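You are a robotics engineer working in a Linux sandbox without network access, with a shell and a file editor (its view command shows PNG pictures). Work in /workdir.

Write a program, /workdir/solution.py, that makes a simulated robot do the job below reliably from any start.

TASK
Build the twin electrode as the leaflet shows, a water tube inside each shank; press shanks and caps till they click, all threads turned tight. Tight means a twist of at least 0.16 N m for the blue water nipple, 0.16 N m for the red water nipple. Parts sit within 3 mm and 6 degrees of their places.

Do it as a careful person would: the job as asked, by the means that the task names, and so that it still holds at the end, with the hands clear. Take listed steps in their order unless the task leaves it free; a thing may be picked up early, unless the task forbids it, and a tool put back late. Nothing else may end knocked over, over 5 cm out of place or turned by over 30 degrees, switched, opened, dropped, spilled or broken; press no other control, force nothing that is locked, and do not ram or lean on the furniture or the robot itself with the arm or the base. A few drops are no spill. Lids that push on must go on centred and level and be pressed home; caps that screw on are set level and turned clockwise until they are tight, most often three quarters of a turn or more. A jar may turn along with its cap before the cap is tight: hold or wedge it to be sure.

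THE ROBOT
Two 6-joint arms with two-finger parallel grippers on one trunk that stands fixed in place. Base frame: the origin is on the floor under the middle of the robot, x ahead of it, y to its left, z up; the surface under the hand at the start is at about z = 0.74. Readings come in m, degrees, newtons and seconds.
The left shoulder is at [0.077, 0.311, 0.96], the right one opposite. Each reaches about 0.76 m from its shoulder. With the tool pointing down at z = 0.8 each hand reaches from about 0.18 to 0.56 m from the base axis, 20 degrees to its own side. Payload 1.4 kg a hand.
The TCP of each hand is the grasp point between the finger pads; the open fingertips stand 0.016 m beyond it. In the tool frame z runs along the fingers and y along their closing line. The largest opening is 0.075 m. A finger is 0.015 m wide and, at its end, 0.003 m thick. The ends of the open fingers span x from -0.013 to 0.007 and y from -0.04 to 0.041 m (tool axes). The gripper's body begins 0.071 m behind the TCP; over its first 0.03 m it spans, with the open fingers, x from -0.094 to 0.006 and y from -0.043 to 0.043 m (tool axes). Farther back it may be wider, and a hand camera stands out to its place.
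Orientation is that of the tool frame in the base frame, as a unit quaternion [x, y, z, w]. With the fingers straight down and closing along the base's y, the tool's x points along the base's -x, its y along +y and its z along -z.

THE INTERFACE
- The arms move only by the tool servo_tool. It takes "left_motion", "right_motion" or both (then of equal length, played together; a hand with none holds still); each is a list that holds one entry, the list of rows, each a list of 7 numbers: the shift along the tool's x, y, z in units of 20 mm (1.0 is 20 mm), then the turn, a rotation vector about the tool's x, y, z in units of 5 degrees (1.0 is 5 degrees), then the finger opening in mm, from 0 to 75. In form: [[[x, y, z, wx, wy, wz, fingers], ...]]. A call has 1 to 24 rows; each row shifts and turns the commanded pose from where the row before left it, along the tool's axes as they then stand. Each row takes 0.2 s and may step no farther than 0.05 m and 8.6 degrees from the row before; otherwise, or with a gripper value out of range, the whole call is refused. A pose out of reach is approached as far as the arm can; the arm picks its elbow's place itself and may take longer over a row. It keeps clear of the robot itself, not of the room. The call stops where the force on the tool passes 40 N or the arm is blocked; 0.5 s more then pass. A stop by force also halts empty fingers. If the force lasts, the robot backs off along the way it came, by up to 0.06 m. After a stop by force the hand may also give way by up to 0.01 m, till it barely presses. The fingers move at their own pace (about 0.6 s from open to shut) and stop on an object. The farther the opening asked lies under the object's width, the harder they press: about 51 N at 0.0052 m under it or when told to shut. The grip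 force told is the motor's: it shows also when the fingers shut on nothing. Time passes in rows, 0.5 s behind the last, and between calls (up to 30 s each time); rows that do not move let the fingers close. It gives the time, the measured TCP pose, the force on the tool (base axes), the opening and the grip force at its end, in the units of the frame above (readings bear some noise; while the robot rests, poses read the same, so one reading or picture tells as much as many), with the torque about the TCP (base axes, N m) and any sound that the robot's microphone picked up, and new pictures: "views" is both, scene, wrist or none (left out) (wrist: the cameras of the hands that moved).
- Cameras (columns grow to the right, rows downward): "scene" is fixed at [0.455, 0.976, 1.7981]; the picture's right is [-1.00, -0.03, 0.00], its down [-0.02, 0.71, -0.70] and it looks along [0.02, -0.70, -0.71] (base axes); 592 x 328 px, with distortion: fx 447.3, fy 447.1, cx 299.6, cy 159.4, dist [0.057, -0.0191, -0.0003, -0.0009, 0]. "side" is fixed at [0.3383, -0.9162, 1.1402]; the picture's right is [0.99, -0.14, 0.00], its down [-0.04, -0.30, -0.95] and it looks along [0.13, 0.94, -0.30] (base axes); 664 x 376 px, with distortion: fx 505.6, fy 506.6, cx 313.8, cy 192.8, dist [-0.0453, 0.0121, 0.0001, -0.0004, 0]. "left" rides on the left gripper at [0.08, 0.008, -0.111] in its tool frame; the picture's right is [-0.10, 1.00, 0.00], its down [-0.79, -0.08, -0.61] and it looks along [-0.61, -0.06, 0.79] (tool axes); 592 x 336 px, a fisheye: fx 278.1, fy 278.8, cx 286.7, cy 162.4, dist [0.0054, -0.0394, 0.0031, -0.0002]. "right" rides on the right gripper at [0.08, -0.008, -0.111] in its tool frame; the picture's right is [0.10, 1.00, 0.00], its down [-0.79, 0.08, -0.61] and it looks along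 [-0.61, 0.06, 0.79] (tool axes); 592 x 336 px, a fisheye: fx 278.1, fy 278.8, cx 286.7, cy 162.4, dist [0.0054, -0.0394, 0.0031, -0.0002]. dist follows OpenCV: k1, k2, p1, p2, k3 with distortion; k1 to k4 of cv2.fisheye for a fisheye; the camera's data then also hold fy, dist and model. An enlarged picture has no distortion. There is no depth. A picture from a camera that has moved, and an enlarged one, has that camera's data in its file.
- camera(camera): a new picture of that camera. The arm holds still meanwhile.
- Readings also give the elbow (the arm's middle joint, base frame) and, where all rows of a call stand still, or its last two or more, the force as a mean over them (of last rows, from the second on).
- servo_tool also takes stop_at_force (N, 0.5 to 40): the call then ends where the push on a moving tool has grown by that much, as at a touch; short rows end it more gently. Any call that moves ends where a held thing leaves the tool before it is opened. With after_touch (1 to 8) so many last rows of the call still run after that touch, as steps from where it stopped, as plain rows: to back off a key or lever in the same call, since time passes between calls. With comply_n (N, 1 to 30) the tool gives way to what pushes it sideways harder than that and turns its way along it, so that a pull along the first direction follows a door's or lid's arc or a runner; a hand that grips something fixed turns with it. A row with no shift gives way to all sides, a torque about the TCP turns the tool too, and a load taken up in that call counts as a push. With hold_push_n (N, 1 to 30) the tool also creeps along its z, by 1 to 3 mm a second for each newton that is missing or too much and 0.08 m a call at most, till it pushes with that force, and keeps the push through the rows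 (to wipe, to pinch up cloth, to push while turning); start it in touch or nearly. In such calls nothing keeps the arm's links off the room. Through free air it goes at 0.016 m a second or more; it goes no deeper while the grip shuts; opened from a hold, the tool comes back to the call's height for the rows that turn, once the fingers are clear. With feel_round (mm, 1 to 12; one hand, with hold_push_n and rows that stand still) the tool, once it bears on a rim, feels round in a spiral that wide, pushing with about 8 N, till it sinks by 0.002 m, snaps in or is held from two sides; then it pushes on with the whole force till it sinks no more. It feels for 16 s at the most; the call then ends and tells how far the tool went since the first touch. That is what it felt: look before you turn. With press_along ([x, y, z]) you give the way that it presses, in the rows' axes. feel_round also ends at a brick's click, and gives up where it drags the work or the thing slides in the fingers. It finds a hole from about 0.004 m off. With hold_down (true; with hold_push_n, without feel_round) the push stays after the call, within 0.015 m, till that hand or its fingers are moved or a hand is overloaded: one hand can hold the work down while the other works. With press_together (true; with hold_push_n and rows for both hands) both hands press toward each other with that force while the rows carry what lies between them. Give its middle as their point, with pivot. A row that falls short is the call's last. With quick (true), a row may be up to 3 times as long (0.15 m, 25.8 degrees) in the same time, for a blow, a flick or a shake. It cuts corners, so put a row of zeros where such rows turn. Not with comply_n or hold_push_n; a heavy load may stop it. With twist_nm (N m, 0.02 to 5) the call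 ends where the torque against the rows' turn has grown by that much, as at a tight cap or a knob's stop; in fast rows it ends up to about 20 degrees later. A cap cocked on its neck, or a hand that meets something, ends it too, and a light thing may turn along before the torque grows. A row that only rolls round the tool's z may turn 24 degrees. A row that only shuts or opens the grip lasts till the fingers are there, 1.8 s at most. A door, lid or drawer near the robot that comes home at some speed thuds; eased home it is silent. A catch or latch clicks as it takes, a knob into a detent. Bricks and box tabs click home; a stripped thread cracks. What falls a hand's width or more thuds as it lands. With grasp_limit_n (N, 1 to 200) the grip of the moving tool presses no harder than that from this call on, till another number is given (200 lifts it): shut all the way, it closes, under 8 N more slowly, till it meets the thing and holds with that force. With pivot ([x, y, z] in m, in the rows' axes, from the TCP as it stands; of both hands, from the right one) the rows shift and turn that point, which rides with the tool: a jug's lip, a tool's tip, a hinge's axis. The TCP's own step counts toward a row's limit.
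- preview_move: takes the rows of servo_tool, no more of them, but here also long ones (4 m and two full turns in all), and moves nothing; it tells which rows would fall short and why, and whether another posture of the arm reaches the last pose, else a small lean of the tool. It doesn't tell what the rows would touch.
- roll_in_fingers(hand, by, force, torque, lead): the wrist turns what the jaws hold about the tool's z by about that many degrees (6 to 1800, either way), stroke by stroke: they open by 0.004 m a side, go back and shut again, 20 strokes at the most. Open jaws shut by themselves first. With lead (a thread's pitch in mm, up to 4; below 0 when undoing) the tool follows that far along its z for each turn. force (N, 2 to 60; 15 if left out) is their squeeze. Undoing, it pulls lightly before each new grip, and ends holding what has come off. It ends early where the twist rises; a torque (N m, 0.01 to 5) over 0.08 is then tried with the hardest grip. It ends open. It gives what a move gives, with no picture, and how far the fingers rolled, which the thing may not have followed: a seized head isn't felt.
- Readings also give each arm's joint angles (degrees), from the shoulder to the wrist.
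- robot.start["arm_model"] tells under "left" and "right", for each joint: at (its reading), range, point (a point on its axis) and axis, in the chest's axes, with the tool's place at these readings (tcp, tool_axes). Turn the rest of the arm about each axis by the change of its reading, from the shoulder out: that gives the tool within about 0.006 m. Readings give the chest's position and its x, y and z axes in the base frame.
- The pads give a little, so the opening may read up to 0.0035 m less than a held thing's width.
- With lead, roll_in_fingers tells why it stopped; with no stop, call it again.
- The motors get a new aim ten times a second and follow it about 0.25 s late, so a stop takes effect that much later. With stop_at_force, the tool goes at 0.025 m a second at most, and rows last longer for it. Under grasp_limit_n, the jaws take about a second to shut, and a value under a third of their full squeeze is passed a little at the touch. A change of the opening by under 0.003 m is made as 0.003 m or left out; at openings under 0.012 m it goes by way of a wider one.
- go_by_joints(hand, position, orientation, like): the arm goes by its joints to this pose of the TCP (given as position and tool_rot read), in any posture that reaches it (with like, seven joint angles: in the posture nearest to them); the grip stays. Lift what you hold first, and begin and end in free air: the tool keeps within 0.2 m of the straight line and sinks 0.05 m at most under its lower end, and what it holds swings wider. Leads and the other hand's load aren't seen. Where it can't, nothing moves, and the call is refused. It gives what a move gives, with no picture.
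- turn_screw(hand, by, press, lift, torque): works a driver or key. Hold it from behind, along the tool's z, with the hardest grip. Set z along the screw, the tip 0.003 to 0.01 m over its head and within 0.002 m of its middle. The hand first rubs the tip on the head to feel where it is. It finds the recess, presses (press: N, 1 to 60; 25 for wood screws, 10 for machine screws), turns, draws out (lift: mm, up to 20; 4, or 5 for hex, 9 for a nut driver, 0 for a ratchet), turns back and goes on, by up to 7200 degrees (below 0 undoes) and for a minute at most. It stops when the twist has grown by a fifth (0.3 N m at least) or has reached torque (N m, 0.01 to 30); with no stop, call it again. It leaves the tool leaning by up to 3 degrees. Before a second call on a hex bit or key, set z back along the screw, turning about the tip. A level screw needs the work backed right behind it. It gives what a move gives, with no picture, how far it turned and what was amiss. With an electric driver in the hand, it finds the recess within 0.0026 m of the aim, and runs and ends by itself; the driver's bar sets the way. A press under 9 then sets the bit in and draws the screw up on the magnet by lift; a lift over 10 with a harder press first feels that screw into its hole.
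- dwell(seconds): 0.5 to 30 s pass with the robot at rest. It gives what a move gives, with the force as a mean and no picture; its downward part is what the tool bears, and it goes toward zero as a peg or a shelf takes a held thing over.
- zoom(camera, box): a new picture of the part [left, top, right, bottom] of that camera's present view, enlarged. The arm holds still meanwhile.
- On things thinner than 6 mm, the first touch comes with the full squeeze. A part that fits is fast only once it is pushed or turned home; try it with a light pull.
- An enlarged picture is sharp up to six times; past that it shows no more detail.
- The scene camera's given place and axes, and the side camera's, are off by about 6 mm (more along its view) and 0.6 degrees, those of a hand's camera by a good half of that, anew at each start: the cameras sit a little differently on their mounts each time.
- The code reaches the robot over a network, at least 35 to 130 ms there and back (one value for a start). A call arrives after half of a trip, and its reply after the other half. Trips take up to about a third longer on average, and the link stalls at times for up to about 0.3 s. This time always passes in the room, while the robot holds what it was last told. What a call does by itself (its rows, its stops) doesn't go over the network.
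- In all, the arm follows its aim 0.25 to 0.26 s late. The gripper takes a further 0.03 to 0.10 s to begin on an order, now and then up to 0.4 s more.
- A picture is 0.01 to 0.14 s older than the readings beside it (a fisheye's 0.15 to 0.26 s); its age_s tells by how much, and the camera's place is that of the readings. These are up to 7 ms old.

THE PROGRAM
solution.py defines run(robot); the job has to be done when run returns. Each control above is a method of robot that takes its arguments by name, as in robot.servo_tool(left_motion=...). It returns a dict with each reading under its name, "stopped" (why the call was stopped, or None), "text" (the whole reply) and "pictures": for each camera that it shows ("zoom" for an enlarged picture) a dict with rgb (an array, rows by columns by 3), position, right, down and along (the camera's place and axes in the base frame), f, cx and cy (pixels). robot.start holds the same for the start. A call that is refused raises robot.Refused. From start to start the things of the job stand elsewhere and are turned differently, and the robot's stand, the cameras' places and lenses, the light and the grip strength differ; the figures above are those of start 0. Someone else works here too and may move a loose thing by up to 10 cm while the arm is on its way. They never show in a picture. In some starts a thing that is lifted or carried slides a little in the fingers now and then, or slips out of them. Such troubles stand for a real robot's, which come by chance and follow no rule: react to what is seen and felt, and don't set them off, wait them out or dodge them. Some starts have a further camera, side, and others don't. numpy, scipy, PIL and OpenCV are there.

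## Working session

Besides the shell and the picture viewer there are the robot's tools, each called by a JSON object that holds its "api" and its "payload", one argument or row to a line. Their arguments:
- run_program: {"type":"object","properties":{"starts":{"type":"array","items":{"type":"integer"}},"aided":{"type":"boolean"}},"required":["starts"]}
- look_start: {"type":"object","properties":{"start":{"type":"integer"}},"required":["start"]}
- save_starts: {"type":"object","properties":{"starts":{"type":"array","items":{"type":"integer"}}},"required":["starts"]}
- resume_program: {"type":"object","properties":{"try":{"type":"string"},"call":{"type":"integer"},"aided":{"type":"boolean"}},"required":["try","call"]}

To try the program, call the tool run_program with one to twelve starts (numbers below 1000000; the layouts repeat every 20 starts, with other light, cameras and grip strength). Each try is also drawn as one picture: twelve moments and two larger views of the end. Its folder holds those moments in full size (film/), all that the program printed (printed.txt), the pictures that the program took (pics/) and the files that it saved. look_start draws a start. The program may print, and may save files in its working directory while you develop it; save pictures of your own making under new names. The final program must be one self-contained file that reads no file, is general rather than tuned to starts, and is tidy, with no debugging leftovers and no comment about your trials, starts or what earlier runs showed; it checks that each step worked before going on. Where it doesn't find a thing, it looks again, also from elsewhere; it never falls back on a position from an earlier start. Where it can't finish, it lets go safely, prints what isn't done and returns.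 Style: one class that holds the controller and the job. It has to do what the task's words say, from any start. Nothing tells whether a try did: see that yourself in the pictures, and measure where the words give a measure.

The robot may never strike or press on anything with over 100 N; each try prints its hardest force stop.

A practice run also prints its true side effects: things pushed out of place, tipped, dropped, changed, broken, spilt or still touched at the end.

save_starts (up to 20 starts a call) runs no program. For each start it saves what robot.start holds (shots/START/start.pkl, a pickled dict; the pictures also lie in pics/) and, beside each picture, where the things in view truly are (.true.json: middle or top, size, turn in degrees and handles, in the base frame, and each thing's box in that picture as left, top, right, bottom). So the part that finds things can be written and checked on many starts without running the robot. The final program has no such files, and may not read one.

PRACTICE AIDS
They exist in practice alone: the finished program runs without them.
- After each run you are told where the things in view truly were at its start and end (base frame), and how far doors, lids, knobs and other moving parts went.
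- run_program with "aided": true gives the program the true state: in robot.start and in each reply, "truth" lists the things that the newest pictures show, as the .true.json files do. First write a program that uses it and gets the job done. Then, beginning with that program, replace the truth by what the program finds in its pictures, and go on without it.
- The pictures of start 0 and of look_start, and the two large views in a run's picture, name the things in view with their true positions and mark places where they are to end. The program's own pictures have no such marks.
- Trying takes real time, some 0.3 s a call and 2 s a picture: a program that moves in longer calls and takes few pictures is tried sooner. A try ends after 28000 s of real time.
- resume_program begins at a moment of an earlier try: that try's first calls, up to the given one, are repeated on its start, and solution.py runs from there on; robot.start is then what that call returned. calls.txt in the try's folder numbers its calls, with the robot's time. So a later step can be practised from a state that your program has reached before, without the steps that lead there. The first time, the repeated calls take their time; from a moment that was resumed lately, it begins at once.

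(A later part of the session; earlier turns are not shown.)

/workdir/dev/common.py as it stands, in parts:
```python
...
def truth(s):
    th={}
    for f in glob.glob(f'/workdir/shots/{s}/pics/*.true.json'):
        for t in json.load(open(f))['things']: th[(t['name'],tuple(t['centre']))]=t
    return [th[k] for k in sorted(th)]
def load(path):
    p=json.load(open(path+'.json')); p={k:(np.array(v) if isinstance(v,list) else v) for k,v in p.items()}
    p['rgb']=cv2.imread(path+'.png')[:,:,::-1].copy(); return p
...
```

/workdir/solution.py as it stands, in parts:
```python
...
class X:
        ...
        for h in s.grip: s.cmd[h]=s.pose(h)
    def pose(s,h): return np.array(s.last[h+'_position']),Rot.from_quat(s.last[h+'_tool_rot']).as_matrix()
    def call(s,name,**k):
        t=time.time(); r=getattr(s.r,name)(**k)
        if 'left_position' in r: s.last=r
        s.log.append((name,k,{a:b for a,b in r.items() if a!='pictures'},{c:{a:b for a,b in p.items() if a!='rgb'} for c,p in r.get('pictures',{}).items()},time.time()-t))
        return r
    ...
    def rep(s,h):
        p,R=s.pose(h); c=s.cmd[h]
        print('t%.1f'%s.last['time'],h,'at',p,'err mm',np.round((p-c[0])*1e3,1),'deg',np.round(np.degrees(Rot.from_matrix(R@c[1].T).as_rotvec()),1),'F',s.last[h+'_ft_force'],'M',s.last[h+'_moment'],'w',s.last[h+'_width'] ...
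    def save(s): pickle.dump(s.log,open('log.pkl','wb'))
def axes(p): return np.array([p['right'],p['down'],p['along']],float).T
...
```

View /workdir/dev/t.png

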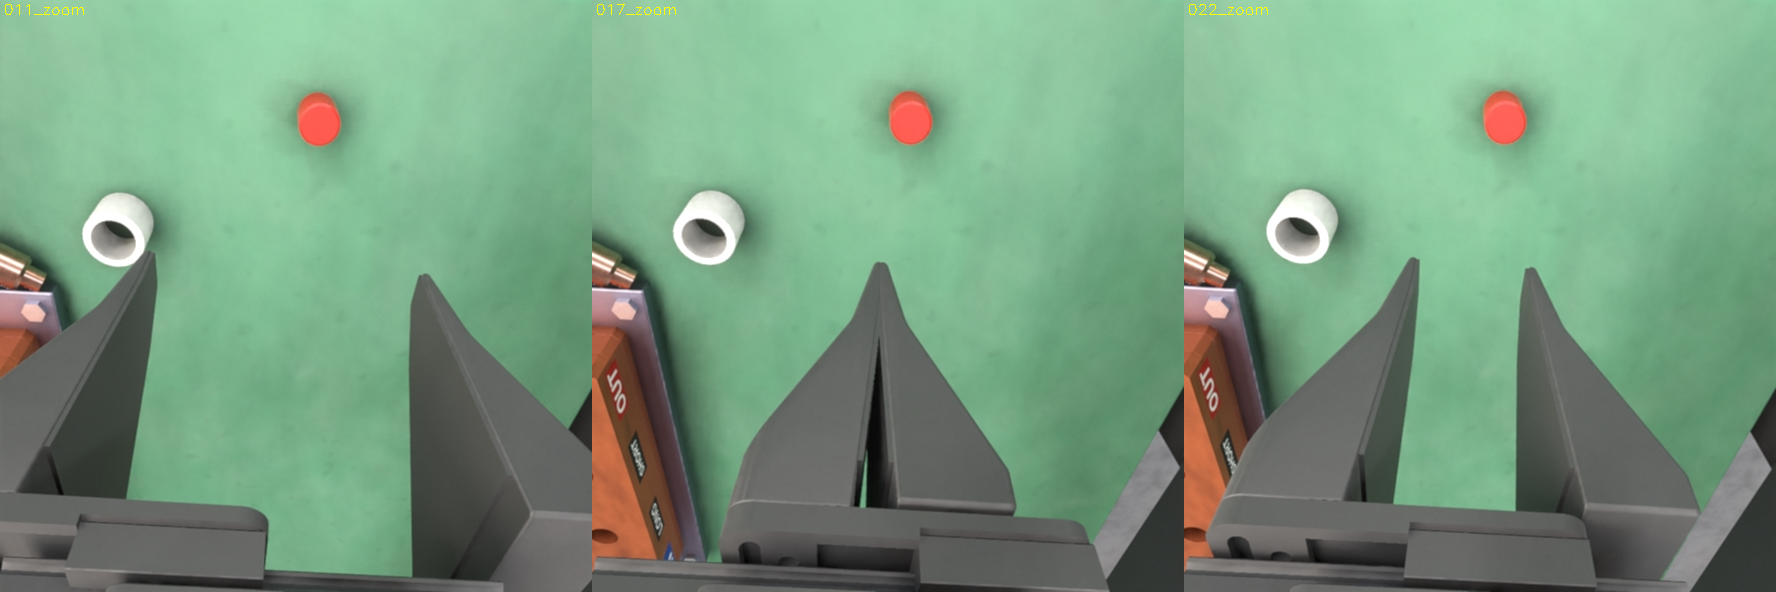

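```bash
mkdir -p /workdir/src && cd /workdir && cat > src/00_head.py <<'EOF'
"""Builds the twin electrode with two soft arms, guided by their cameras.

Lengths are in mm and angles in degrees. The world frame is the base frame, moved up to the table top.
A pose is a 4 x 4 matrix. A part's frame has its origin in the middle of its lower end and z along its axis.
"""
import itertools
import math
from types import SimpleNamespace as Record

import cv2
import numpy as np
from scipy.optimize import least_squares
from scipy.spatial import ConvexHull
from scipy.spatial.transform import Rotation

RAD = math.pi / 180
TABLE = np.array([0.0, 0.0, 740.0])
HANDS = ('left', 'right')

# The arm: for each joint its place in the frame of the joint before, and its axis.
SHOULDERS = {'left': (60, 300, 220), 'right': (60, -300, 220)}
JOINTS = (((0, 0, 0), 2), ((20, 0, 0), 1), ((0, 0, 264), 1), ((-60, 0, 245), 1), ((0, 0, 74), 0), ((0, 0, 0), 2))
TCP = np.array([44.0, 0.0, 166.3])
LOWEST = np.array([-120, -60, 24, -83, -83, -113])
HIGHEST = np.array([120, 110, 168, 83, 83, 113])
STIFFNESS = np.array([75, 75, 80, 14, 14, 14]) * 1000 * RAD     # N mm per degree

# The holder, in its own frame: x away from the robot, y toward the blue end.
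HOLDER_TOP = 48.0
HOLES = {'blue': 90.0, 'long': 33.0, 'short': -33.0, 'red': -90.0}


def pose(shift=(0, 0, 0), turn=(0, 0, 0)):
    """The pose with this place and this rotation vector."""
    matrix = np.eye(4)
    matrix[:3, :3] = cv2.Rodrigues(np.array(turn, float) * RAD)[0]
    matrix[:3, 3] = shift
    return matrix


def inverse(matrix):
    result = np.eye(4)
    result[:3, :3] = matrix[:3, :3].T
    result[:3, 3] = -matrix[:3, 3] @ matrix[:3, :3]
    return result


def apply(matrix, points):
    return np.asarray(points, float) @ matrix[:3, :3].T + matrix[:3, 3]


def turn_of(matrix):
    return Rotation.from_matrix(matrix[:3, :3]).as_rotvec() / RAD


def about(point, shift=(0, 0, 0), turn=(0, 0, 0)):
    """The motion that turns about a point and then shifts."""
    return pose(np.add(point, shift), turn) @ pose(np.negative(point))


def leaning(place, heading, tilt):
    """The tool pose whose fingers point down, swung by tilt toward heading, with the camera underneath."""
    return pose(place, (0, 0, heading)) @ pose(turn=(0, 180 - tilt, 0))


def bearing(vector):
    return math.atan2(vector[1], vector[0]) / RAD


def unit(vector):
    return vector / (np.linalg.norm(vector, axis=-1, keepdims=True) + 1e-12)


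def ring(radius, z, y=0.0, sides=32):
    angle = np.arange(sides) * 2 * np.pi / sides
    return np.c_[radius * np.cos(angle), y + radius * np.sin(angle), np.full(sides, z)]


def turned(*profile, sides=32):
    """The corners of a convex body of revolution, from (height, radius) pairs."""
    return np.vstack([ring(radius, z, sides=sides) for z, radius in profile])


def box(xs, ys, zs, chamfer=0.0):
    cut = np.array([chamfer, -chamfer])
    return np.array([*itertools.product(xs + cut, ys, zs), *itertools.product(xs, ys + cut, zs)], float)


def solid(pieces, marks=(), spacing=2.0):
    """A shape made of convex (colour, corners) pieces, with their planes and with points along all edges.

    marks are (closed line, normal) pairs: rims of holes and borders of labels on the faces.
    """
    planes, lines = [], []
    for index, (_, corners) in enumerate(pieces):
        hull = ConvexHull(corners)
        planes.append(np.unique(hull.equations.round(5), axis=0))
        normal = hull.equations[:, :3]
        for face, corner in zip(*np.nonzero(hull.neighbors > np.arange(len(normal))[:, None])):
            other = hull.neighbors[face, corner]
            cosine = normal[face] @ normal[other]
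            if cosine < 0.9999:
                ends = corners[np.delete(hull.simplices[face], corner)]
                lines.append([*ends[0], *ends[1], *normal[face], *normal[other], cosine < 0.6, index])
    for loop, normal in marks:
        lines += [[*a, *b, *normal, *normal, True, -1] for a, b in zip(loop, np.roll(loop, 1, axis=0))]
    lines = np.array(lines, float)
    counts = np.ceil(np.linalg.norm(lines[:, 3:6] - lines[:, :3], axis=1) / spacing).astype(int)
    share = np.concatenate([(np.arange(count) + 0.5) / count for count in counts])[:, None]
    lines = np.repeat(lines, counts, axis=0)
    points = lines[:, :3] * (1 - share) + lines[:, 3:6] * share
    corners = np.vstack([corners for _, corners in pieces])
    centre = (corners.min(0) + corners.max(0)) / 2
    skin = np.vstack([corners, points])
    skin = skin[np.unique(np.round(skin / (2 * spacing)), axis=0, return_index=True)[1]]
    return Record(pieces=pieces, planes=np.vstack(planes), starts=np.cumsum([0] + [len(p) for p in planes[:-1]]),
                  points=points, tangents=unit(lines[:, 3:6] - lines[:, :3]), normals=lines[:, 6:12].reshape(-1, 2, 3),
                  crease=lines[:, 12] > 0, piece=lines[:, 13].astype(int), skin=skin, centre=centre,
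                  radius=np.linalg.norm(corners - centre, axis=1).max())


EOF
cat > src/05_shapes.py <<'EOF'
class TwinElectrode:
    """The controller of both arms and the job that they do."""

    # ------------------------------------------------------------------ what is known beforehand

    def __init__(self, robot):
        self.robot = robot
        self.cameras = {name: Record(name=name, lens=picture, error=np.zeros(6), mount=self.given_pose(picture))
                        for name, picture in robot.start['pictures'].items()}
        self.arms = {name: Record(name=name, offsets=np.zeros(6), opening=75.0, load=None) for name in HANDS}
        self.read(robot.start)
        for arm in self.arms.values():
            arm.aim = arm.reading
            camera = self.cameras[arm.name]
            camera.mount = inverse(arm.reading) @ camera.mount
        self.hand_shapes = {}
        self.holder = Record(name='holder', shape=self.holder_shape(), pose=None)
        self.slab = Record(name='slab', shape=solid([('dark', box((0, 162), (-425, 425), (45, 125)))], spacing=10),
                           pose=pose())
        self.blocks = []
        self.parts = self.part_list()
        self.sightings = []

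    @staticmethod
    def holder_shape():
        up, front = (0, 0, 1), (-1, 0, 0)
        marks = [(ring(6.3 if abs(y) > 50 else 9.0, HOLDER_TOP, y), up) for y in HOLES.values()]
        marks += [(ring(radius, HOLDER_TOP, HOLES['blue']), up) for radius in (14.2, 18.0)]
        marks += [(np.array([(-30, y - 18, 26.7), (-30, y + 18, 26.7), (-30, y + 18, 40.7), (-30, y - 18, 40.7)]),
                   front) for y in HOLES.values()]
        pieces = [('orange', box((-30, 30), (-115, 115), (8, HOLDER_TOP), 4)),
                  ('steel', box((-45, 45), (-139, 139), (0, 8)))]
        pieces += [('steel', turned((8, 6.2), (13, 6.2), sides=12) + (x, y, 0)) for x in (-34, 34) for y in (-128, 128)]
        shape = solid(pieces, marks, spacing=3)
        shape.sharp = shape.piece < 2
        return shape

    @staticmethod
    def part_list():
        """The twelve loose parts in the leaflet's order.

        width and hold: diameter and height of the place to grip. entry and seat: the height of the lower end
        over the table where the part meets its counterpart, and where it is home.
        """
        def part(name, kind, hole, pieces, bores, width, hold, entry, seat):
            length = max(corners[:, 2].max() for _, corners in pieces)
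            shape = solid(pieces, [(ring(radius, length * end), (0, 0, 2 * end - 1)) for end, radius in bores])
            shape.sharp = shape.piece != (1 if kind == 'shank' else len(pieces))
            return Record(name=name, kind=kind, hole=hole, shape=shape, length=length, width=width, hold=hold,
                          entry=entry, seat=seat, pose=None, state='loose')

        parts = []
        for colour in ('blue', 'red'):
            pieces = [('brass', turned((0, 5.2), (0.8, 5.8), (10, 5.8))), (colour, turned((10, 13), (24, 13))),
                      ('brass', turned((24, 5.4), (38.3, 5.4), (40, 4.2)))]
            parts.append(part(f'{colour} water nipple', 'nipple', colour, pieces, [], 26, 19, 48, 38))
        for colour in ('blue', 'red'):
            pieces = [(colour, turned((0, 9), (19, 9), (20, 8)))]
            parts.append(part(f'{colour} dust cap', 'dust cap', colour, pieces, [], 18, 15, 78, 62))
        for size, length in (('long', 94), ('short', 70)):
            pieces = [('brass', turned((0, 4), (length, 4)))]
            parts.append(part(f'{size} water tube', 'tube', size, pieces, [], 8, length - 16, 32, 16))
        for size, length in (('long', 98), ('short', 74)):
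            pieces = [('copper', turned((0, 7.3), (1, 8.2), (15, 8.8))), ('copper', turned((15, 13.5), (27, 13.5))),
                      ('copper', turned((27, 9.6), (length - 10, 9.6), (length - 9, 8.6))),
                      ('copper', turned((length - 9, 5.5), (length, 5.2)))]
            parts.append(part(f'{size} shank', 'shank', size, pieces, [], 19.2, 46, length + 12, 33))
        for size, length in (('long', 98), ('short', 74)):
            pieces = [('white', turned((0, 14), (24, 14)))]
            parts.append(part(f'{size} spatter sleeve', 'sleeve', size, pieces, [(0, 10.4), (1, 10.4)], 28, 17,
                              length + 33, 60))
        for size, length in (('long', 98), ('short', 74)):
            pieces = [('copper', turned((0, 8), (13.5, 8), (16, 7.1), (18, 5.6), (20, 3)))]
            parts.append(part(f'{size} welding cap', 'cap', size, pieces, [], 16, 10, length + 33, length + 24))
        return parts

    def hand_shape(self, opening):
        """The gripper with its camera, in the tool frame."""
        opening = round(opening)
        if opening not in self.hand_shapes:
            outlines = ([(6, 16, 3), (-6, 16, 3), (6, -12, 7), (-28, -12, 7)],
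                        [(6, -12, 7), (-28, -12, 7), (6, -33, 15), (-45, -33, 15)],
                        [(6, -33, 15), (-45, -33, 15), (6, -52, 24), (-92, -57, 24), (6, -66, 24), (-92, -66, 24)])
            pieces = [np.array([(x, side * (opening / 2 + y), z) for x, z, thickness in outline for y in (0, thickness)])
                      for outline in outlines for side in (-1, 1)]
            pieces += [box((-96, 7), (-46, 46), (-88, -62)), turned((-200, 32), (-88, 32), sides=8) + (-44, 0, 0),
                       box((-15, 80), (-12, 12), (-130, -114)), box((72, 102), (-21, 21), (-136, -104))]
            self.hand_shapes[opening] = solid([('dark', corners) for corners in pieces], spacing=3)
        return self.hand_shapes[opening]

EOF
cat > src/10_motion.py <<'EOF'
    # ------------------------------------------------------------------ kinematics

    @staticmethod
    def frames(arm, angles):
        """The frames of the six joints and of the tool."""
        frame, chain = pose(SHOULDERS[arm.name]), []
        for (shift, axis), angle in zip(JOINTS, angles):
            frame = frame @ pose(shift, np.eye(3)[axis] * angle)
            chain.append(frame)
        return chain + [frame @ pose(TCP)]

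    def tool_at(self, arm, angles):
        return self.frames(arm, angles)[-1]

    @staticmethod
    def angles_for(arm, tool):
        """The joint angles for a tool pose; the elbow is straight where the pose lies too far away."""
        x, y, z = tool[:3, 3] - tool[:3, :3] @ TCP - SHOULDERS[arm.name]
        swing = math.atan2(y, x)
        cos, sin = math.cos(swing), math.sin(swing)
        across = cos * tool[1] - sin * tool[0]
        pitch = math.atan2(cos * tool[0, 2] + sin * tool[1, 2], tool[2, 2]) % (2 * math.pi)
        out, up = math.hypot(x, y) - 20 - 74 * math.sin(pitch), z - 74 * math.cos(pitch)
        upper, fore = 264, math.hypot(60, 245)
        bend = math.acos(min(1.0, max(-1.0, (out ** 2 + up ** 2 - upper ** 2 - fore ** 2) / (2 * upper * fore))))
        shoulder = math.atan2(out, up) - math.atan2(fore * math.sin(bend), upper + fore * math.cos(bend))
        elbow = bend + math.atan2(60, 245)
        return np.array([swing, shoulder, elbow, pitch - shoulder - elbow, -math.asin(min(1.0, max(-1.0, across[2]))),
                         math.atan2(across[0], across[1])]) / RAD

    def slack(self, arm, tool):
        """How many degrees the joints stay inside their ranges at a true tool pose."""
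        angles = self.angles_for(arm, tool)
        read = angles - arm.offsets
        return min((np.minimum(angles, read) - LOWEST).min(), (HIGHEST - np.maximum(angles, read)).min())

    def as_read(self, arm, tool):
        """What the robot reads when its tool truly has this pose."""
        return self.tool_at(arm, self.angles_for(arm, tool) - arm.offsets)

    # ------------------------------------------------------------------ moving

    def read(self, reply):
        """Takes in the readings of a reply."""
        self.reply = reply
        for name, arm in self.arms.items():
            arm.reading = pose(np.multiply(reply[name + '_position'], 1000) - TABLE)
            arm.reading[:3, :3] = Rotation.from_quat(reply[name + '_tool_rot']).as_matrix()
            arm.angles = self.angles_for(arm, arm.reading) + arm.offsets
            arm.pose = self.tool_at(arm, arm.angles)
            arm.width = reply[name + '_width'] * 1000
            arm.force = np.array(reply[name + '_ft_force'])
            if arm.load:
                arm.load.pose = arm.pose @ arm.load.in_hand

    def send(self, arm, targets, **options):
        """Steps the tool through poses given as the robot reads them. Returns why it stopped early, or None."""
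        for first in range(0, len(targets), 24):
            rows = []
            for target in targets[first:first + 24]:
                step = inverse(arm.aim) @ target
                rows.append([*(step[:3, 3] / 20).tolist(), *(turn_of(step) / 5).tolist(), float(arm.opening)])
                arm.aim = target
            self.read(self.robot.servo_tool(**{arm.name + '_motion': [rows]}, views='none', **options))
            if self.reply['stopped']:
                arm.aim = arm.reading
                return self.reply['stopped']
        return None

    @staticmethod
    def between(start, end, stride, swing=8.0):
        """Poses along the straight way from start to end, without start."""
        shift, turn = end[:3, 3] - start[:3, 3], turn_of(inverse(start) @ end)
        count = math.ceil(max(np.linalg.norm(shift) / stride, np.linalg.norm(turn) / swing, 1))
        return [pose(shift * k / count) @ start @ pose(turn=turn * k / count) for k in range(1, count + 1)]

    def glide(self, arm, tool, stride=15.0, **options):
        """Moves the tool straight to a true pose."""
        return self.send(arm, self.between(arm.aim, self.as_read(arm, tool), stride), **options)

    def settle(self, arm, tool, tolerance=0.7, tries=5):
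        """Moves to a true pose nearby, and makes up for the joints' friction until the tool is there."""
        self.glide(arm, tool)
        for _ in range(tries):
            miss = inverse(tool) @ arm.pose
            if np.linalg.norm(miss[:3, 3]) < tolerance and np.linalg.norm(turn_of(miss)) < 1.5 * tolerance:
                break
            arm.aim = arm.reading
            self.glide(arm, tool)

    def grip(self, arm, opening, **options):
        """Sets the fingers and waits until they are there."""
        arm.opening = min(75.0, opening)
        return self.send(arm, [arm.aim] * 2, **options)

    def sweep(self, arm, start, end, stride=40.0, swing=8.0):
        """Joint angles along the way on which all joints turn evenly from start to end, without start."""
        count = 1
        while True:
            way = np.linspace(start, end, count + 1)
            tools = [self.tool_at(arm, angles) for angles in way]
            steps = [inverse(a) @ b for a, b in zip(tools, tools[1:])]
            over = max(max(np.linalg.norm(step[:3, 3]) / stride, np.linalg.norm(turn_of(step)) / swing) for step in steps)
            if over <= 1:
                return list(way[1:])
            count = math.ceil(count * over)

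    def raised(self, arm, tool, height):
        """Joint angles with the tool at least this high, and drawn in as far as that needs."""
        inward = unit(np.r_[np.subtract(SHOULDERS[arm.name], tool[:3, 3])[:2], 0])
        for pull in (0, 20, 50, 100, -50, -100):
            lifted = pose(inward * pull + (0, 0, max(0, height - tool[2, 3]))) @ tool
            if self.slack(arm, lifted) > -2:
                return self.angles_for(arm, lifted)
        return self.angles_for(arm, tool)

    def route(self, arm, tool):
        """The corners of a low way to a true pose that keeps clear of everything, or None."""
        start, end = arm.angles, self.angles_for(arm, tool)
        room = self.obstacles(arm)
        opening = max(arm.width, arm.opening)

        def free(angles):
            return self.clearance(room, self.tool_at(arm, angles), opening, arm.load, arm)

        ends = [(self.tool_at(arm, angles)[:3, 3], free(angles) - 2) for angles in (start, end)]

        def passable(a, b):
            for angles in self.sweep(arm, a, b, 12, 5):
                place = self.tool_at(arm, angles)[:3, 3]
                if free(angles) < min([18] + [gap + 0.15 * np.linalg.norm(place - at) for at, gap in ends]):
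                    return False
            return True

        if passable(start, end):
            return [end]
        home = self.angles_for(arm, self.rest_pose(arm))
        for detour, height in itertools.product(([], [home]), (70, 110, 150, 190, 230, 280)):
            corners = [start, self.raised(arm, arm.pose, height), *detour, self.raised(arm, tool, height), end]
            if all(passable(a, b) for a, b in zip(corners, corners[1:])):
                return corners[1:]
        return None

    def travel(self, arm, tool):
        """Takes the tool to a true pose, round whatever is in the way; the other arm makes room if it must."""
        corners = self.route(arm, tool)
        other = self.other(arm)
        if corners is None and not self.resting(other):
            self.rest(other)
            corners = self.route(arm, tool)
        if corners is None:
            raise RuntimeError(f'the {arm.name} arm finds no free way')
        angles, targets = self.angles_for(arm, arm.aim), []
        for corner in corners:
            targets += [self.tool_at(arm, step) for step in self.sweep(arm, angles, corner - arm.offsets)]
            angles = corner - arm.offsets
        stop = self.send(arm, targets)
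        if stop:
            raise RuntimeError(f'the {arm.name} arm was stopped: {stop}')

    def other(self, arm):
        return self.arms[HANDS[arm.name == 'left']]

    @staticmethod
    def rest_pose(arm):
        side = 1 if arm.name == 'left' else -1
        return leaning((250, side * 370, 260), side * 20, 0)

    def resting(self, arm):
        return np.linalg.norm(arm.pose[:3, 3] - self.rest_pose(arm)[:3, 3]) < 30

    def rest(self, arm):
        if not self.resting(arm):
            self.travel(arm, self.rest_pose(arm))

    # ------------------------------------------------------------------ keeping clear

    def things(self):
        """All things whose place is known."""
        return [thing for thing in (self.holder, self.slab, *self.blocks, *self.parts) if thing.pose is not None]

    def arm_balls(self, arm, angles):
        """Balls (x, y, z, radius) that enclose the arm from the elbow to the fingertips."""
        chain = self.frames(arm, angles)
        balls = [(2, (0, 0, 0), 55), (2, (-55, 0, 70), 45), (2, (-60, 0, 150), 45), (3, (0, 0, 0), 55),
                 (4, (0, 0, 0), 45), (4, (-65, 0, 0), 48), (6, (-44, 0, -125), 40), (6, (-44, 0, -65), 72),
                 (6, (-12, 0, -15), 48), (6, (30, 0, -120), 22), (6, (87, 0, -120), 28)]
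        return np.array([[*apply(chain[link], centre), radius] for link, centre, radius in balls])

    def obstacles(self, arm, without=()):
        """What an arm has to keep clear of."""
        things = [thing for thing in self.things() if thing is not arm.load and not any(thing is t for t in without)]
        other = self.other(arm)
        return Record(points=np.vstack([apply(thing.pose, thing.shape.skin) for thing in things]),
                      large=[(inverse(thing.pose), thing.shape) for thing in things if thing.shape.radius > 60],
                      balls=self.arm_balls(other, other.angles))

    @staticmethod
    def distance(shape, points):
        """About how far the nearest of some points lies outside a shape, up to 40."""
        points = points[np.linalg.norm(points - shape.centre, axis=1) < shape.radius + 40]
        if not len(points):
            return 40.0
        heights = points @ shape.planes[:, :3].T + shape.planes[:, 3]
        return min(40.0, np.maximum.reduceat(heights, shape.starts, axis=1).min())

    def gap(self, room, shape, place):
        """How near a shape at a pose comes to the table and the obstacles."""
        skin = apply(place, shape.skin)
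        return min(skin[:, 2].min(), self.distance(shape, apply(inverse(place), room.points)),
                   *(self.distance(large, apply(back, skin)) for back, large in room.large))

    def clearance(self, room, tool, opening, load=None, arm=None):
        """How near the hand comes to anything; with load also the held part, with arm also to the other arm."""
        gap = self.gap(room, self.hand_shape(opening), tool)
        if load:
            gap = min(gap, self.gap(room, load.shape, tool @ load.in_hand))
        if arm:
            balls = self.arm_balls(arm, self.angles_for(arm, tool))
            apart = np.linalg.norm(balls[:, None, :3] - room.balls[:, :3], axis=2) - balls[:, 3:] - room.balls[:, 3]
            gap = min(gap, apart.min() - 10)
        return gap

EOF
cat > src/20_see.py <<'EOF'
    # ------------------------------------------------------------------ pictures

    @staticmethod
    def given_pose(picture):
        left, _, right = np.linalg.svd(np.array([picture['right'], picture['down'], picture['along']], float).T)
        given = pose(np.multiply(picture['position'], 1000) - TABLE)
        given[:3, :3] = left @ right
        return given

    def camera_pose(self, name, tool=None):
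        """Where a camera truly is; for a hand's camera, with the tool at this pose or as it stands."""
        camera = self.cameras[name]
        if tool is None:
            tool = self.arms[name].pose if name in HANDS else pose()
        return tool @ camera.mount @ pose(camera.error[:3], camera.error[3:])

    def through_lens(self, name, points):
        """The pixels of a camera's plain picture for points in its frame."""
        lens = self.cameras[name].lens
        matrix = np.array([[lens['f'], 0, lens['cx']], [0, lens.get('fy', lens['f']), lens['cy']], [0, 0, 1.0]])
        project = cv2.fisheye.projectPoints if lens.get('model') == 'fisheye' else cv2.projectPoints
        terms = np.array(lens.get('dist', np.zeros(4)), float)
        return project(np.array(points, float).reshape(-1, 1, 3), np.zeros(3), np.zeros(3), matrix, terms)[0][:, 0]

    def look(self, name, target, radius):
        """An enlarged picture of the ball with this radius round a target."""
        point = apply(inverse(self.camera_pose(name)), target)
        point[2] = max(point[2], 0.3 * np.linalg.norm(point))
        lens = self.cameras[name].lens
        size = np.array(lens['rgb'].shape[1::-1])
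        half = max(lens['f'] * radius / np.linalg.norm(point), 50 if name in HANDS else size[1] / 12)
        half = min(half, size[1] / 2) * (np.ones(2) if name in HANDS else size / size[1])
        middle = np.clip(self.through_lens(name, point)[0], half, size - half)
        reply = self.robot.zoom(camera=name, box=[int(edge) for edge in (*(middle - half), *(middle + half))])
        return self.view_of(name, reply['pictures']['zoom'])

    def view_of(self, name, picture):
        """A picture with its camera's best known pose and with the hands as they stand in it."""
        angles = None
        if name in HANDS:
            angles = self.angles_for(self.arms[name], self.given_pose(picture) @ inverse(self.cameras[name].mount))
        tools = {hand: self.tool_at(arm, angles + arm.offsets) if hand == name else arm.pose
                 for hand, arm in self.arms.items()}
        lab = cv2.cvtColor(picture['rgb'].astype(np.float32) / 255, cv2.COLOR_RGB2Lab) * np.float32([0.8, 1, 1])
        return Record(camera=name, rgb=picture['rgb'], lab=cv2.GaussianBlur(lab, (0, 0), 0.8), f=picture['f'],
                      centre=np.array([picture['cx'], picture['cy']]), angles=angles,
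                      pose=self.camera_pose(name, tools.get(name)),
                      hands=[Record(shape=self.hand_shape(self.arms[hand].width), pose=tools[hand]) for hand in HANDS],
                      balls=np.vstack([self.arm_balls(arm, arm.angles)[:6] for arm in self.arms.values()]))

    @staticmethod
    def pixels(view, points):
        """Where points of the world lie in a view."""
        seen = apply(inverse(view.pose), points)
        return seen[..., :2] / np.maximum(seen[..., 2:], 1.0) * view.f + view.centre

    @staticmethod
    def on_level(view, pixels, height):
        """The points at a height that some pixels of a view show."""
        flat = (np.asarray(pixels, float) - view.centre) / view.f
        rays = np.concatenate([flat, np.ones_like(flat[..., :1])], axis=-1) @ view.pose[:3, :3].T
        return view.pose[:3, 3] + rays * (height - view.pose[2, 3]) / np.minimum(rays[..., 2:], -1e-3)

    @staticmethod
    def behind(eye, points, thing, margin):
        """Which points a thing, grown by a margin, hides from an eye."""
        back, shape = inverse(thing.pose), thing.shape
        eye, points = apply(back, eye), apply(back, points)
        near = np.linalg.norm(np.cross(unit(points - eye), shape.centre - eye), axis=1) < shape.radius + margin + 1
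        hidden = np.zeros(len(points), bool)
        if near.any():
            height = points[near] @ shape.planes[:, :3].T + shape.planes[:, 3] - margin
            rise = (eye - points[near]) @ shape.planes[:, :3].T
            crossing = -height / np.where(np.abs(rise) < 1e-9, 1e-9, rise)
            enters = np.maximum.reduceat(np.where(rise < 0, crossing, 0), shape.starts, axis=1)
            leaves = np.minimum.reduceat(np.where(rise < 0, 1, crossing), shape.starts, axis=1)
            hidden[near] = (np.maximum(enters, 0) < np.minimum(leaves, 1)).any(axis=1)
        return hidden

    def in_sight(self, eye, points, hands, balls, things):
        """Which points an eye sees past the hands, the arms and some things."""
        rays = points - eye
        along = np.clip((balls[:, :3] - eye) @ rays.T / (rays ** 2).sum(1), 0, 1)
        seen = (np.linalg.norm(eye + along[..., None] * rays - balls[:, None, :3], axis=2) > balls[:, 3:]).all(axis=0)
        for hand in hands:
            body = Record(pose=hand.pose, shape=hand.shape)
            seen &= ~self.behind(eye + unit(rays.mean(0)) * 30, points, body, 0.8)
        for thing in things:
            seen &= ~self.behind(eye, points, thing, -0.3)
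        return seen

    def edges(self, view, thing):
        """The points of a thing's edges that a view shows, with their pixels and the normals there."""
        shape, eye = thing.shape, view.pose[:3, 3]
        facing = (shape.normals * (apply(inverse(thing.pose), eye) - shape.points)[:, None]).sum(2) > 0
        index = np.flatnonzero(shape.sharp & ((facing[:, 0] != facing[:, 1]) | shape.crease & facing.any(axis=1)))
        points = apply(thing.pose, shape.points[index])
        pixels = self.pixels(view, points)
        keep = ((pixels > 3) & (pixels < np.array(view.lab.shape[1::-1]) - 4)).all(axis=1)
        if keep.any():
            others = [other for other in self.things() if other is not thing]
            keep[keep] = self.in_sight(eye, points[keep], view.hands, view.balls, [thing] + others)
        index, points, pixels = index[keep], points[keep], pixels[keep]
        along = unit(self.pixels(view, points + 0.1 * shape.tangents[index] @ thing.pose[:3, :3].T) - pixels)
        return shape.points[index], pixels, along[:, ::-1] * (-1, 1)

    @staticmethod
    def search(view, pixels, normals, reach, turns, scales=(1,)):
        """Shifts and turns an outline to where the picture has most edges of the same directions."""
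        step = 4 if reach > 30 else 2
        small = cv2.resize(view.lab, None, fx=1 / step, fy=1 / step, interpolation=cv2.INTER_AREA)
        dx, dy = (cv2.Sobel(small, cv2.CV_32F, *order) / 8 for order in ((1, 0), (0, 1)))
        xx, yy, xy = (dx * dx).sum(2), (dy * dy).sum(2), (dx * dy).sum(2)
        strength, direction = 1 - 3 / (np.sqrt(xx + yy) + 3), 0.5 * np.arctan2(2 * xy, xx - yy)
        span = int(reach / step)
        maps = [np.pad(cv2.GaussianBlur(strength * np.cos(direction - k * np.pi / 12) ** 8, (0, 0), 1.0), 2 * span + 1,
                       constant_values=0.1) for k in range(12)]
        middle, best, found = pixels.mean(0), -1, pixels
        for turn, scale in itertools.product(turns, scales):
            moved = (pixels - middle) @ pose(turn=(0, 0, turn))[:2, :2].T * scale + middle
            bins = np.round((np.arctan2(normals[:, 1], normals[:, 0]) + turn * RAD) * 12 / np.pi).astype(int) % 12
            cells = np.clip(np.round((moved + 0.5) / step - 0.5), -span, np.add(small.shape[1::-1], span - 1))
            score = sum(maps[k][y:y + 2 * span + 1, x:x + 2 * span + 1]
                        for k, (x, y) in zip(bins, cells.astype(int) + span + 1))
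            if score.max() > best:
                best = score.max()
                found = moved + step * (np.array(np.unravel_index(score.argmax(), score.shape))[::-1] - span)
        return found

    @staticmethod
    def match(view, pixels, normals, reach):
        """For each pixel the best edge within reach along its normal, and how clear that edge is (0 to 1)."""
        step = 0.5 if reach < 8 else 1.0
        offsets = np.arange(-reach - 1, reach + 1.01, step)
        line = pixels[:, None] + offsets[:, None] * normals[:, None]
        profile = sum(cv2.remap(view.lab, (line + side * normals[:, None, ::-1] * (1, -1)).astype(np.float32), None,
                                cv2.INTER_LINEAR, borderMode=cv2.BORDER_REPLICATE) for side in (-1.5, 0, 1.5)) / 3
        slope = np.linalg.norm(profile[:, 2:] - profile[:, :-2], axis=2) / (2 * step)
        before, peak, after, offsets = slope[:, :-2], slope[:, 1:-1], slope[:, 2:], offsets[2:-2]
        merit = ((peak >= before) & (peak > after)) * peak / (peak + 3) * np.exp(-0.5 * (offsets / reach) ** 2)
        at = np.arange(len(pixels)), merit.argmax(1)
        curve = np.minimum(before[at] - 2 * peak[at] + after[at], -1e-6)
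        shift = offsets[at[1]] + step * np.clip(0.5 * (before[at] - after[at]) / curve, -1, 1)
        return pixels + shift[:, None] * normals, (merit[at] > 0) * np.clip((peak[at] - 0.6) / 2.5, 0, 1)

    def adjust(self, loose, links, scale):
        """Moves views and things, each held back by its spread, so that points come to lie on their pixel lines."""
        column = {id(item): slice(6 * k, 6 * k + 6) for k, item in enumerate(loose)}
        spread = np.concatenate([item.spread for item in loose])
        for _ in range(4):
            matrix, pull = np.diag(spread ** -2.0), np.concatenate([item.moved for item in loose]) / spread ** 2
            for view, thing, points, normals, targets, weights in links:
                relative = inverse(view.pose) @ thing.pose
                seen = apply(relative, points)
                flat = seen[:, :2] / seen[:, 2:]
                miss = ((flat * view.f + view.centre - targets) * normals).sum(1)
                slope = view.f / seen[:, 2:] * np.c_[normals, -(normals * flat).sum(1)]
                rows = np.zeros((len(points), len(spread)))
                if id(view) in column:
                    rows[:, column[id(view)]] = -np.c_[slope, np.cross(seen, slope) * RAD]
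                if id(thing) in column:
                    local = slope @ relative[:3, :3]
                    rows[:, column[id(thing)]] = np.c_[local, np.cross(points - thing.shape.centre, local) * RAD]
                trust = weights / (scale * (1 + (miss / scale) ** 2)) ** 2
                matrix += rows.T @ (rows * trust[:, None])
                pull += rows.T @ (trust * miss)
            change = np.linalg.solve(matrix, pull)
            for item in loose:
                item.moved = item.moved - change[column[id(item)]]
                pivot = item.shape.centre if hasattr(item, 'shape') else np.zeros(3)
                item.pose = item.guess @ about(pivot, item.moved[:3], item.moved[3:])

    @staticmethod
    def loosen(item, shift, turn):
        """Lets a view or a thing move from its present pose, by about so much along and about its own axes."""
        item.guess, item.moved = item.pose, np.zeros(6)
        item.spread = np.r_[np.ones(3) * shift, np.ones(3) * turn]
        return item

    def snap(self, loose, views, thing, reach, turns, scales=(1,)):
        """Brings a thing's outline roughly onto its picture in each view; reach is in mm."""
        links = []
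        for view in views:
            points, pixels, normals = self.edges(view, thing)
            if len(points) >= 8:
                every = slice(None, None, 1 + len(points) // 200)
                points, pixels, normals = points[every], pixels[every], normals[every]
                span = reach * view.f / np.linalg.norm(apply(thing.pose, points.mean(0)) - view.pose[:3, 3])
                found = self.search(view, pixels, normals, min(span, 140), turns, scales)
                links += [(view, thing, points, np.tile(axis, (len(points), 1)), found, 8.0) for axis in np.eye(2)]
        self.adjust(loose, links, 40)

    def refine(self, loose, views, things, reaches=(10, 6, 4, 3, 2)):
        """Fits the things' edges to the pictures. Returns, by view and thing, the share of edge points that fit."""
        for reach in reaches:
            links = []
            for view, thing in itertools.product(views, things):
                points, pixels, normals = self.edges(view, thing)
                if len(points):
                    links.append((view, thing, points, normals, *self.match(view, pixels, normals, reach)))
            self.adjust(loose, links, reach / 2 + 0.3)
        shares = np.zeros((len(views), len(things)))
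        for view, thing, points, normals, targets, weights in links:
            miss = ((self.pixels(view, apply(thing.pose, points)) - targets) * normals).sum(1)
            at = [v is view for v in views].index(True), [t is thing for t in things].index(True)
            shares[at] = (weights * (np.abs(miss) < 1.2)).sum() / max(len(points), 12)
        return shares

EOF
cat > dev/build.py <<'EOF'
"""python3 dev/build.py [tail]  -> solution.py (with a dev tail) or the final text"""
import sys,glob
def text(tail=None):
    s=''.join(open(f).read() for f in sorted(glob.glob('/workdir/src/*.py')))
    if tail: s+='\n\n'+open('/workdir/dev/debug.py').read()+'\n\n'+open(f'/workdir/dev/tail_{tail}.py').read()
    return s
if __name__=='__main__':
    s=text(sys.argv[1] if len(sys.argv)>1 else None); compile(s,'solution.py','exec'); open('/workdir/solution.py','w').write(s); print(len(s.splitlines()),'lines')
EOF
```

```text
(no output)
```

```bash
cd /workdir && cat > src/25_calibrate.py <<'EOF'
    # ------------------------------------------------------------------ the holder as a yardstick

    def viewpoint(self, arm, target, heading, dip, distance, off_axis=22):
        """The tool pose whose camera sees a target from a distance, looking along heading and dip (0 is down)."""
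        tool = leaning((0, 0, 0), heading, dip - off_axis)
        eye = target - leaning((0, 0, 0), heading, dip)[:3, 2] * distance
        return pose(eye - self.camera_pose(arm.name, tool)[:3, 3]) @ tool

    def outward(self, arm, place):
        """The heading from an arm's shoulder to a place."""
        return bearing(np.subtract(place, SHOULDERS[arm.name]))

    def find_holder(self):
        """Finds the orange block in a picture of a fixed camera."""
        for name in [name for name in self.cameras if name not in HANDS]:
            view = self.look(name, (450, 100, 0), 1000)
            grid = np.stack(np.meshgrid(np.arange(100, 900, 4), np.arange(-700, 800, 4), 42), axis=-1)[:, :, 0]
            plan = cv2.remap(view.lab, self.pixels(view, grid).astype(np.float32), None, cv2.INTER_LINEAR)
            orange = ((plan[..., 1] > 12) & (plan[..., 2] > 10)).astype(np.float32)
            x, y = np.mgrid[-160:161:4, -160:161:4][::-1]
            best, found = 0, None
            for yaw in range(-90, 90, 4):
                across = np.abs(x * math.cos(yaw * RAD) + y * math.sin(yaw * RAD))
                along = np.abs(y * math.cos(yaw * RAD) - x * math.sin(yaw * RAD))
                inner, outer = (across < 30) & (along < 115), (across < 55) & (along < 140)
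                score = cv2.filter2D(orange, -1, np.float32(inner / inner.sum() - (outer & ~inner) / (outer & ~inner).sum()))
                if score.max() > best:
                    best, found = score.max(), pose(grid.reshape(-1, 3)[score.argmax()] * (1, 1, 0), (0, 0, yaw))
            if best < 0.4:
                continue
            if found[:2, 0] @ found[:2, 3] < 0:
                found = found @ pose(turn=(0, 0, 180))
            self.holder.pose = found
            view = self.look(name, apply(found, (0, 0, 30)), 130)
            loose = [self.loosen(self.holder, (15, 15, 0.01), (0.01, 0.01, 5)), self.loosen(view, 3, 0.1)]
            self.snap(loose, [view], self.holder, 30, (-6, -3, 0, 3, 6))
            if self.refine(loose, [view], [self.holder], (12, 8, 5, 3, 2))[0, 0] > 0.4:
                return
        raise RuntimeError('the holder is not found')

    def sight_holder(self, name, reach):
        """Takes a picture of the holder and learns from it where the camera truly is."""
        view = self.look(name, apply(self.holder.pose, (0, 0, 30)), 150)
        guess, best, found = view.pose, 0, None
        for scale in (1, 0.95, 1.05):
            view.pose = guess
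            loose = [self.loosen(view, 10, 3)]
            self.snap(loose, [view], self.holder, reach, (-6, -3, 0, 3, 6), (scale,))
            self.snap(loose, [view], self.holder, 10, (-1, 0, 1), (0.98, 1, 1.02))
            share = self.refine(loose, [view], [self.holder], (16, 12, 8, 5, 3, 2))[0, 0]
            if share > best:
                best, found = share, view.pose
            if best > 0.75:
                break
        if best < 0.5:
            return None
        view.pose = found
        self.sightings.append(Record(camera=name, angles=view.angles, relative=inverse(self.holder.pose) @ found,
                                     share=best))
        self.calibrate()
        return view

    def calibrate(self):
        """Finds the holder's pose, the joints' offsets and the cameras' errors that explain all sightings."""
        names = list(self.cameras)
        arms = list(self.arms.values())
        spread = np.r_[[100, 100, 30], [1.0, 1.0, 1.5, 2.5, 2.5, 2.5] * 2,
                       np.ravel([[3] * 3 + [0.35] * 3 if name in HANDS else [6] * 3 + [0.6] * 3 for name in names])]
        centre = self.holder.pose

        def misses(values):
            self.holder.pose = centre @ pose((*values[:2], 0), (0, 0, values[2]))
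            for arm, offsets in zip(arms, values[3:15].reshape(2, 6)):
                arm.offsets = offsets.copy()
            for name, error in zip(names, values[15:].reshape(-1, 6)):
                self.cameras[name].error = error.copy()
            result = [values / spread]
            for sighting in self.sightings:
                arm = self.arms.get(sighting.camera)
                tool = self.tool_at(arm, sighting.angles + arm.offsets) if arm else None
                miss = inverse(self.holder.pose) @ self.camera_pose(sighting.camera, tool) @ inverse(sighting.relative)
                near = np.r_[miss[:3, 3] / 1.0, turn_of(miss) / 0.3] * (1.0 if arm else 0.5)
                result.append(near / (1 + (near @ near) / 16) ** 0.25)
            return np.concatenate(result)

        values = np.r_[0, 0, 0, np.ravel([arm.offsets for arm in arms]),
                       np.ravel([self.cameras[name].error for name in names])]
        misses(least_squares(misses, values, x_scale=spread, ftol=1e-4, max_nfev=15).x)
        for arm in arms:
            arm.angles = self.angles_for(arm, arm.reading) + arm.offsets
            arm.pose = self.tool_at(arm, arm.angles)

    def calibrate_arm(self, arm):
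        """Looks at the holder from several sides, to learn how the arm's readings differ from the truth."""
        target = apply(self.holder.pose, (0, 0, 30))
        outward = self.outward(arm, target)
        good = []
        for turn, dip in ((0, 50), (35, 40), (25, 72), (-25, 70), (-35, 40), (0, 25), (15, 55), (-15, 55)):
            for less, distance in itertools.product((1, 0.6, 0.3), (300, 340, 390, 450, 520, 600)):
                tool = self.viewpoint(arm, target, outward + turn * less, dip, distance)
                if (tool[2, 3] > 150 and self.slack(arm, tool) > 2 and self.camera_pose(arm.name, tool)[2, 3] > 165
                        and self.clearance(self.obstacles(arm), tool, 75, arm=arm) > 35):
                    self.travel(arm, tool)
                    self.grip(arm, 75)
                    view = self.sight_holder(arm.name, 25 if len(good) > 1 else 70)
                    good += [view] if view else []
                    break
            if len(good) == 6:
                break
        if len(good) < 3:
            raise RuntimeError(f'the {arm.name} camera does not make out the holder')
        self.rest(arm)
        return good

EOF
cat > src/90_run.py <<'EOF'

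def run(robot):
    TwinElectrode(robot).build()
EOF
cat > dev/debug.py <<'EOF'
import pickle, time, traceback
np.set_printoptions(precision=1, suppress=True, linewidth=200)
def r1(x,n=1): return np.round(np.asarray(x,float),n).tolist()
class Spy:
    def __init__(s,robot,dbg): s._r=robot; s._d=dbg; s.start=robot.start; s.Refused=robot.Refused; s.n=0
    def __getattr__(s,name):
        f=getattr(s._r,name)
        def call(**k):
            r=f(**k); s.n+=1; d=s._d
            if r.get('truth'): d.take_truth(r['truth'])
            d.calls.append((s.n,name,k,{a:b for a,b in r.items() if a!='pictures'}))
            return r
        return call
class Debug(TwinElectrode):
    def __init__(s,robot):
        s.calls=[]; s.metas=[]; s.true={}; s.notes=[]; s.t0=time.time(); s.c0=time.process_time()
        super().__init__(Spy(robot,s))
        s.take_truth(robot.start.get('truth',[]))
    def take_truth(s,things):
        if isinstance(things,dict): things=things.get('things',[])
        for t in things:
            c=np.array(t['centre'])*1000-TABLE; L=t['size'][2]*1000
            T=pose(c,(0,0,t['yaw']))@pose(turn=(0,t.get('tilt',0),0))@pose((0,0,-L/2)); name=t['name']
            if name in('spatter sleeve','welding cap'):
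                ks=[k for k in s.true if k.endswith(name)]; d=[np.linalg.norm(s.true[k].c-c) for k in ks]
                if len(ks)<2 and (not ks or d[0]>20): name=('long ','short ')[len(ks)]+name
                else: name=ks[int(np.argmin(d))]
            s.true[name]=Record(pose=T,c=c,raw=t,n=s.robot.n if hasattr(s,'robot') else 0)
    def say(s,*a): print('[%d t%.0f]'%(s.robot.n,s.reply['time']),*a,flush=True)
    def note(s,*a): s.notes.append('[%d t%.0f] '%(s.robot.n,s.reply['time'])+' '.join(str(x) for x in a))
    def view_of(s,name,picture):
        v=super().view_of(name,picture); v.n=s.robot.n
        s.metas.append(dict(n=v.n,camera=name,f=v.f,centre=v.centre,pose=v.pose,angles=v.angles,given=s.given_pose(picture),tag=getattr(s,'tag',''),
            hands=[(s.arms[h].width,k.pose) for h,k in zip(HANDS,v.hands)],balls=v.balls,holder=s.holder.pose,
            parts={p.name:(p.state,p.pose) for p in s.parts},blocks=[b.pose for b in s.blocks],true={k:(t.pose,t.n) for k,t in s.true.items()}))
        return v
    def use_truth(s):
        s.blocks=[Record(name=k,shape=solid([('dark',box((-25,25),(-75,75),(0,21),4))],spacing=3),pose=pose(t.c*(1,1,0),(0,0,t.raw['yaw']))) for k,t in s.true.items() if k.endswith('block')]
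        for p in s.parts:
            if p.name in s.true and p.state=='loose': p.pose=s.true[p.name].pose
    def state(s):
        return dict(holder=s.holder.pose,offsets={h:a.offsets for h,a in s.arms.items()},errors={n:c.error for n,c in s.cameras.items()},mounts={n:c.mount for n,c in s.cameras.items()},
                    sightings=s.sightings,parts={p.name:(p.state,p.pose) for p in s.parts},blocks=[b.pose for b in s.blocks])
    def dump(s):
        pickle.dump(dict(calls=s.calls,metas=s.metas,state=s.state(),true={k:t.pose for k,t in s.true.items()}),open('log.pkl','wb')); open('notes.txt','w').write('\n'.join(s.notes)+'\n')
        print('real %.0f s, cpu %.0f s, sim %.0f s, calls %d, pics %d'%(time.time()-s.t0,time.process_time()-s.c0,s.reply['time'],s.robot.n,len(s.metas)))
def run(robot):
    d=Test(robot)
    try: d.main()
    except Exception: print(traceback.format_exc()[-900:])
    d.dump()
EOF
cat > dev/tail_data.py <<'EOF'
class Test(Debug):
    def main(s):
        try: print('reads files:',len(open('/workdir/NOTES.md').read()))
        except Exception as e: print('no file',e)
        for a in s.arms.values(): s.rest(a)
        s.tag='holder'; s.find_holder(); s.sight_holder('scene',10)
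        s.tag='scene'
        for x,y in itertools.product((-140,130),(-390,-130,130,390)): s.look('scene',apply(s.holder.pose,(x,y,0)),150)
        s.use_truth()
        for a in s.arms.values():
            s.tag='cal'; s.calibrate_arm(a)
        s.say('shares',r1([g.share for g in s.sightings],2),'holder',r1(s.holder.pose[:2,3]),r1(turn_of(s.holder.pose)[2]))
        s.use_truth(); rng=np.random.default_rng(1)
        for a in s.arms.values():
            s.note(a.name,r1(a.offsets),r1(s.cameras[a.name].error,2))
            ps=[p for p in s.parts if p.pose is not None and np.linalg.norm(p.pose[:3,3]-SHOULDERS[a.name])<=np.linalg.norm(p.pose[:3,3]-SHOULDERS[s.other(a).name])]
            ps.sort(key=lambda p:s.outward(a,p.pose[:3,3]))
            for p in ps:
                c=apply(p.pose,p.shape.centre); s.tag='close '+p.name
                for dip,dist in itertools.product((30,45,60,70) if p.kind!='tube' else (50,60,70),(250,300,360)):
                    tool=s.viewpoint(a,c,s.outward(a,c)+rng.uniform(-20,20),dip,dist)
                    if s.slack(a,tool)>2 and tool[2,3]>100 and s.clearance(s.obstacles(a),tool,75,arm=a)>25:
                        s.travel(a,tool); s.grip(a,75); s.look(a.name,c,90); break
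            s.rest(a)
EOF
python3 dev/build.py data && python3 - <<'EOF'
import sys; sys.path.insert(0,'/workdir'); import pickle,time,numpy as np
import solution as S
class R: pass
for st in (0,2,5):
    r=R(); r.start=pickle.load(open(f'/workdir/shots/{st}/start.pkl','rb')); r.Refused=Exception
    t=time.time(); d=S.Debug(r); print(time.time()-t)
    for a in d.arms.values():
        print(a.angles,r.start[a.name+'_joint angles'],np.abs(a.pose-a.reading).max(),d.cameras[a.name].mount[:3,3])
        t=time.time(); print(d.route(a,d.rest_pose(a)),time.time()-t)
print([(p.name,len(p.shape.points),len(p.shape.skin),len(p.shape.planes)) for p in d.parts[::2]],len(d.hand_shape(75).skin),len(d.hand_shape(75).planes),len(d.holder.shape.skin),len(d.slab.shape.skin))
EOF
```

```text
838 lines
0.07193684577941895
[33.6  5.1 95.2 79.2 -0.8 33.5] [-33.6, 5.1, 0.0, 95.2, 79.2, 90.8, -33.5] 5.684341886080802e-14 [  80.5    8.3 -112. ]
[array([ 20.2,  -5.5, 105.2,  80.2,   0. ,   0.2])] 0.013060808181762695
[-32.7   4.3  94.   81.1   0.9 -32.6] [-32.7, 4.3, 0.0, 94.0, 81.1, 90.8, -32.6] 5.684341886080802e-14 [  79.    -8.5 -112.9]
[array([-20.2,  -5.5, 105.2,  80.2,  -0. ,  -0.2])] 0.00671839714050293
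0.06729602813720703
[ 58.9   0.9 100.1  78.6  -0.9  58.6] [-58.9, 0.9, 0.0, 100.1, 78.6, 90.9, -58.7] 5.684341886080802e-14 [  79.9    8.3 -111.5]
[array([ 20.2,  -5.5, 105.2,  80.2,   0. ,   0.2])] 0.01716899871826172
[54.1 38.3 54.8 87.3  0.3 53.8] [54.1, 38.2, 0.0, 54.9, 87.2, 90.2, 53.8] 5.684341886080802e-14 [  80.2   -9.3 -112.5]
[array([-20.2,  -5.5, 105.2,  80.2,  -0. ,  -0.2])] 0.037427425384521484
0.06823015213012695
[-31.8  17.1  80.7  81.9   0.3 -31.6] [31.8, 17.2, 0.0, 80.6, 82.0, 89.6, 31.6] 5.684341886080802e-14 [  80.     8.4 -111.9]
[array([ 20.2,  -5.5, 105.2,  80.2,   0. ,   0.2])] 0.02728891372680664
[32.3 17.7 85.2 77.1  0.4 32.1] [32.2, 17.7, 0.0, 85.1, 77.2, 90.3, 32.0] 5.684341886080802e-14 [  79.6   -9.5 -112.8]
[array([-20.2,  -5.5, 105.2,  80.2,  -0. ,  -0.2])] 0.022582530975341797
[('blue water nipple', 1056, 184, 166), ('blue dust cap', 448, 100, 66), ('long water tube', 1568, 200, 34), ('long shank', 2048, 452, 200), ('long spatter sleeve', 640, 192, 34), ('long welding cap', 576, 92, 130)] 856 70 690 212
```

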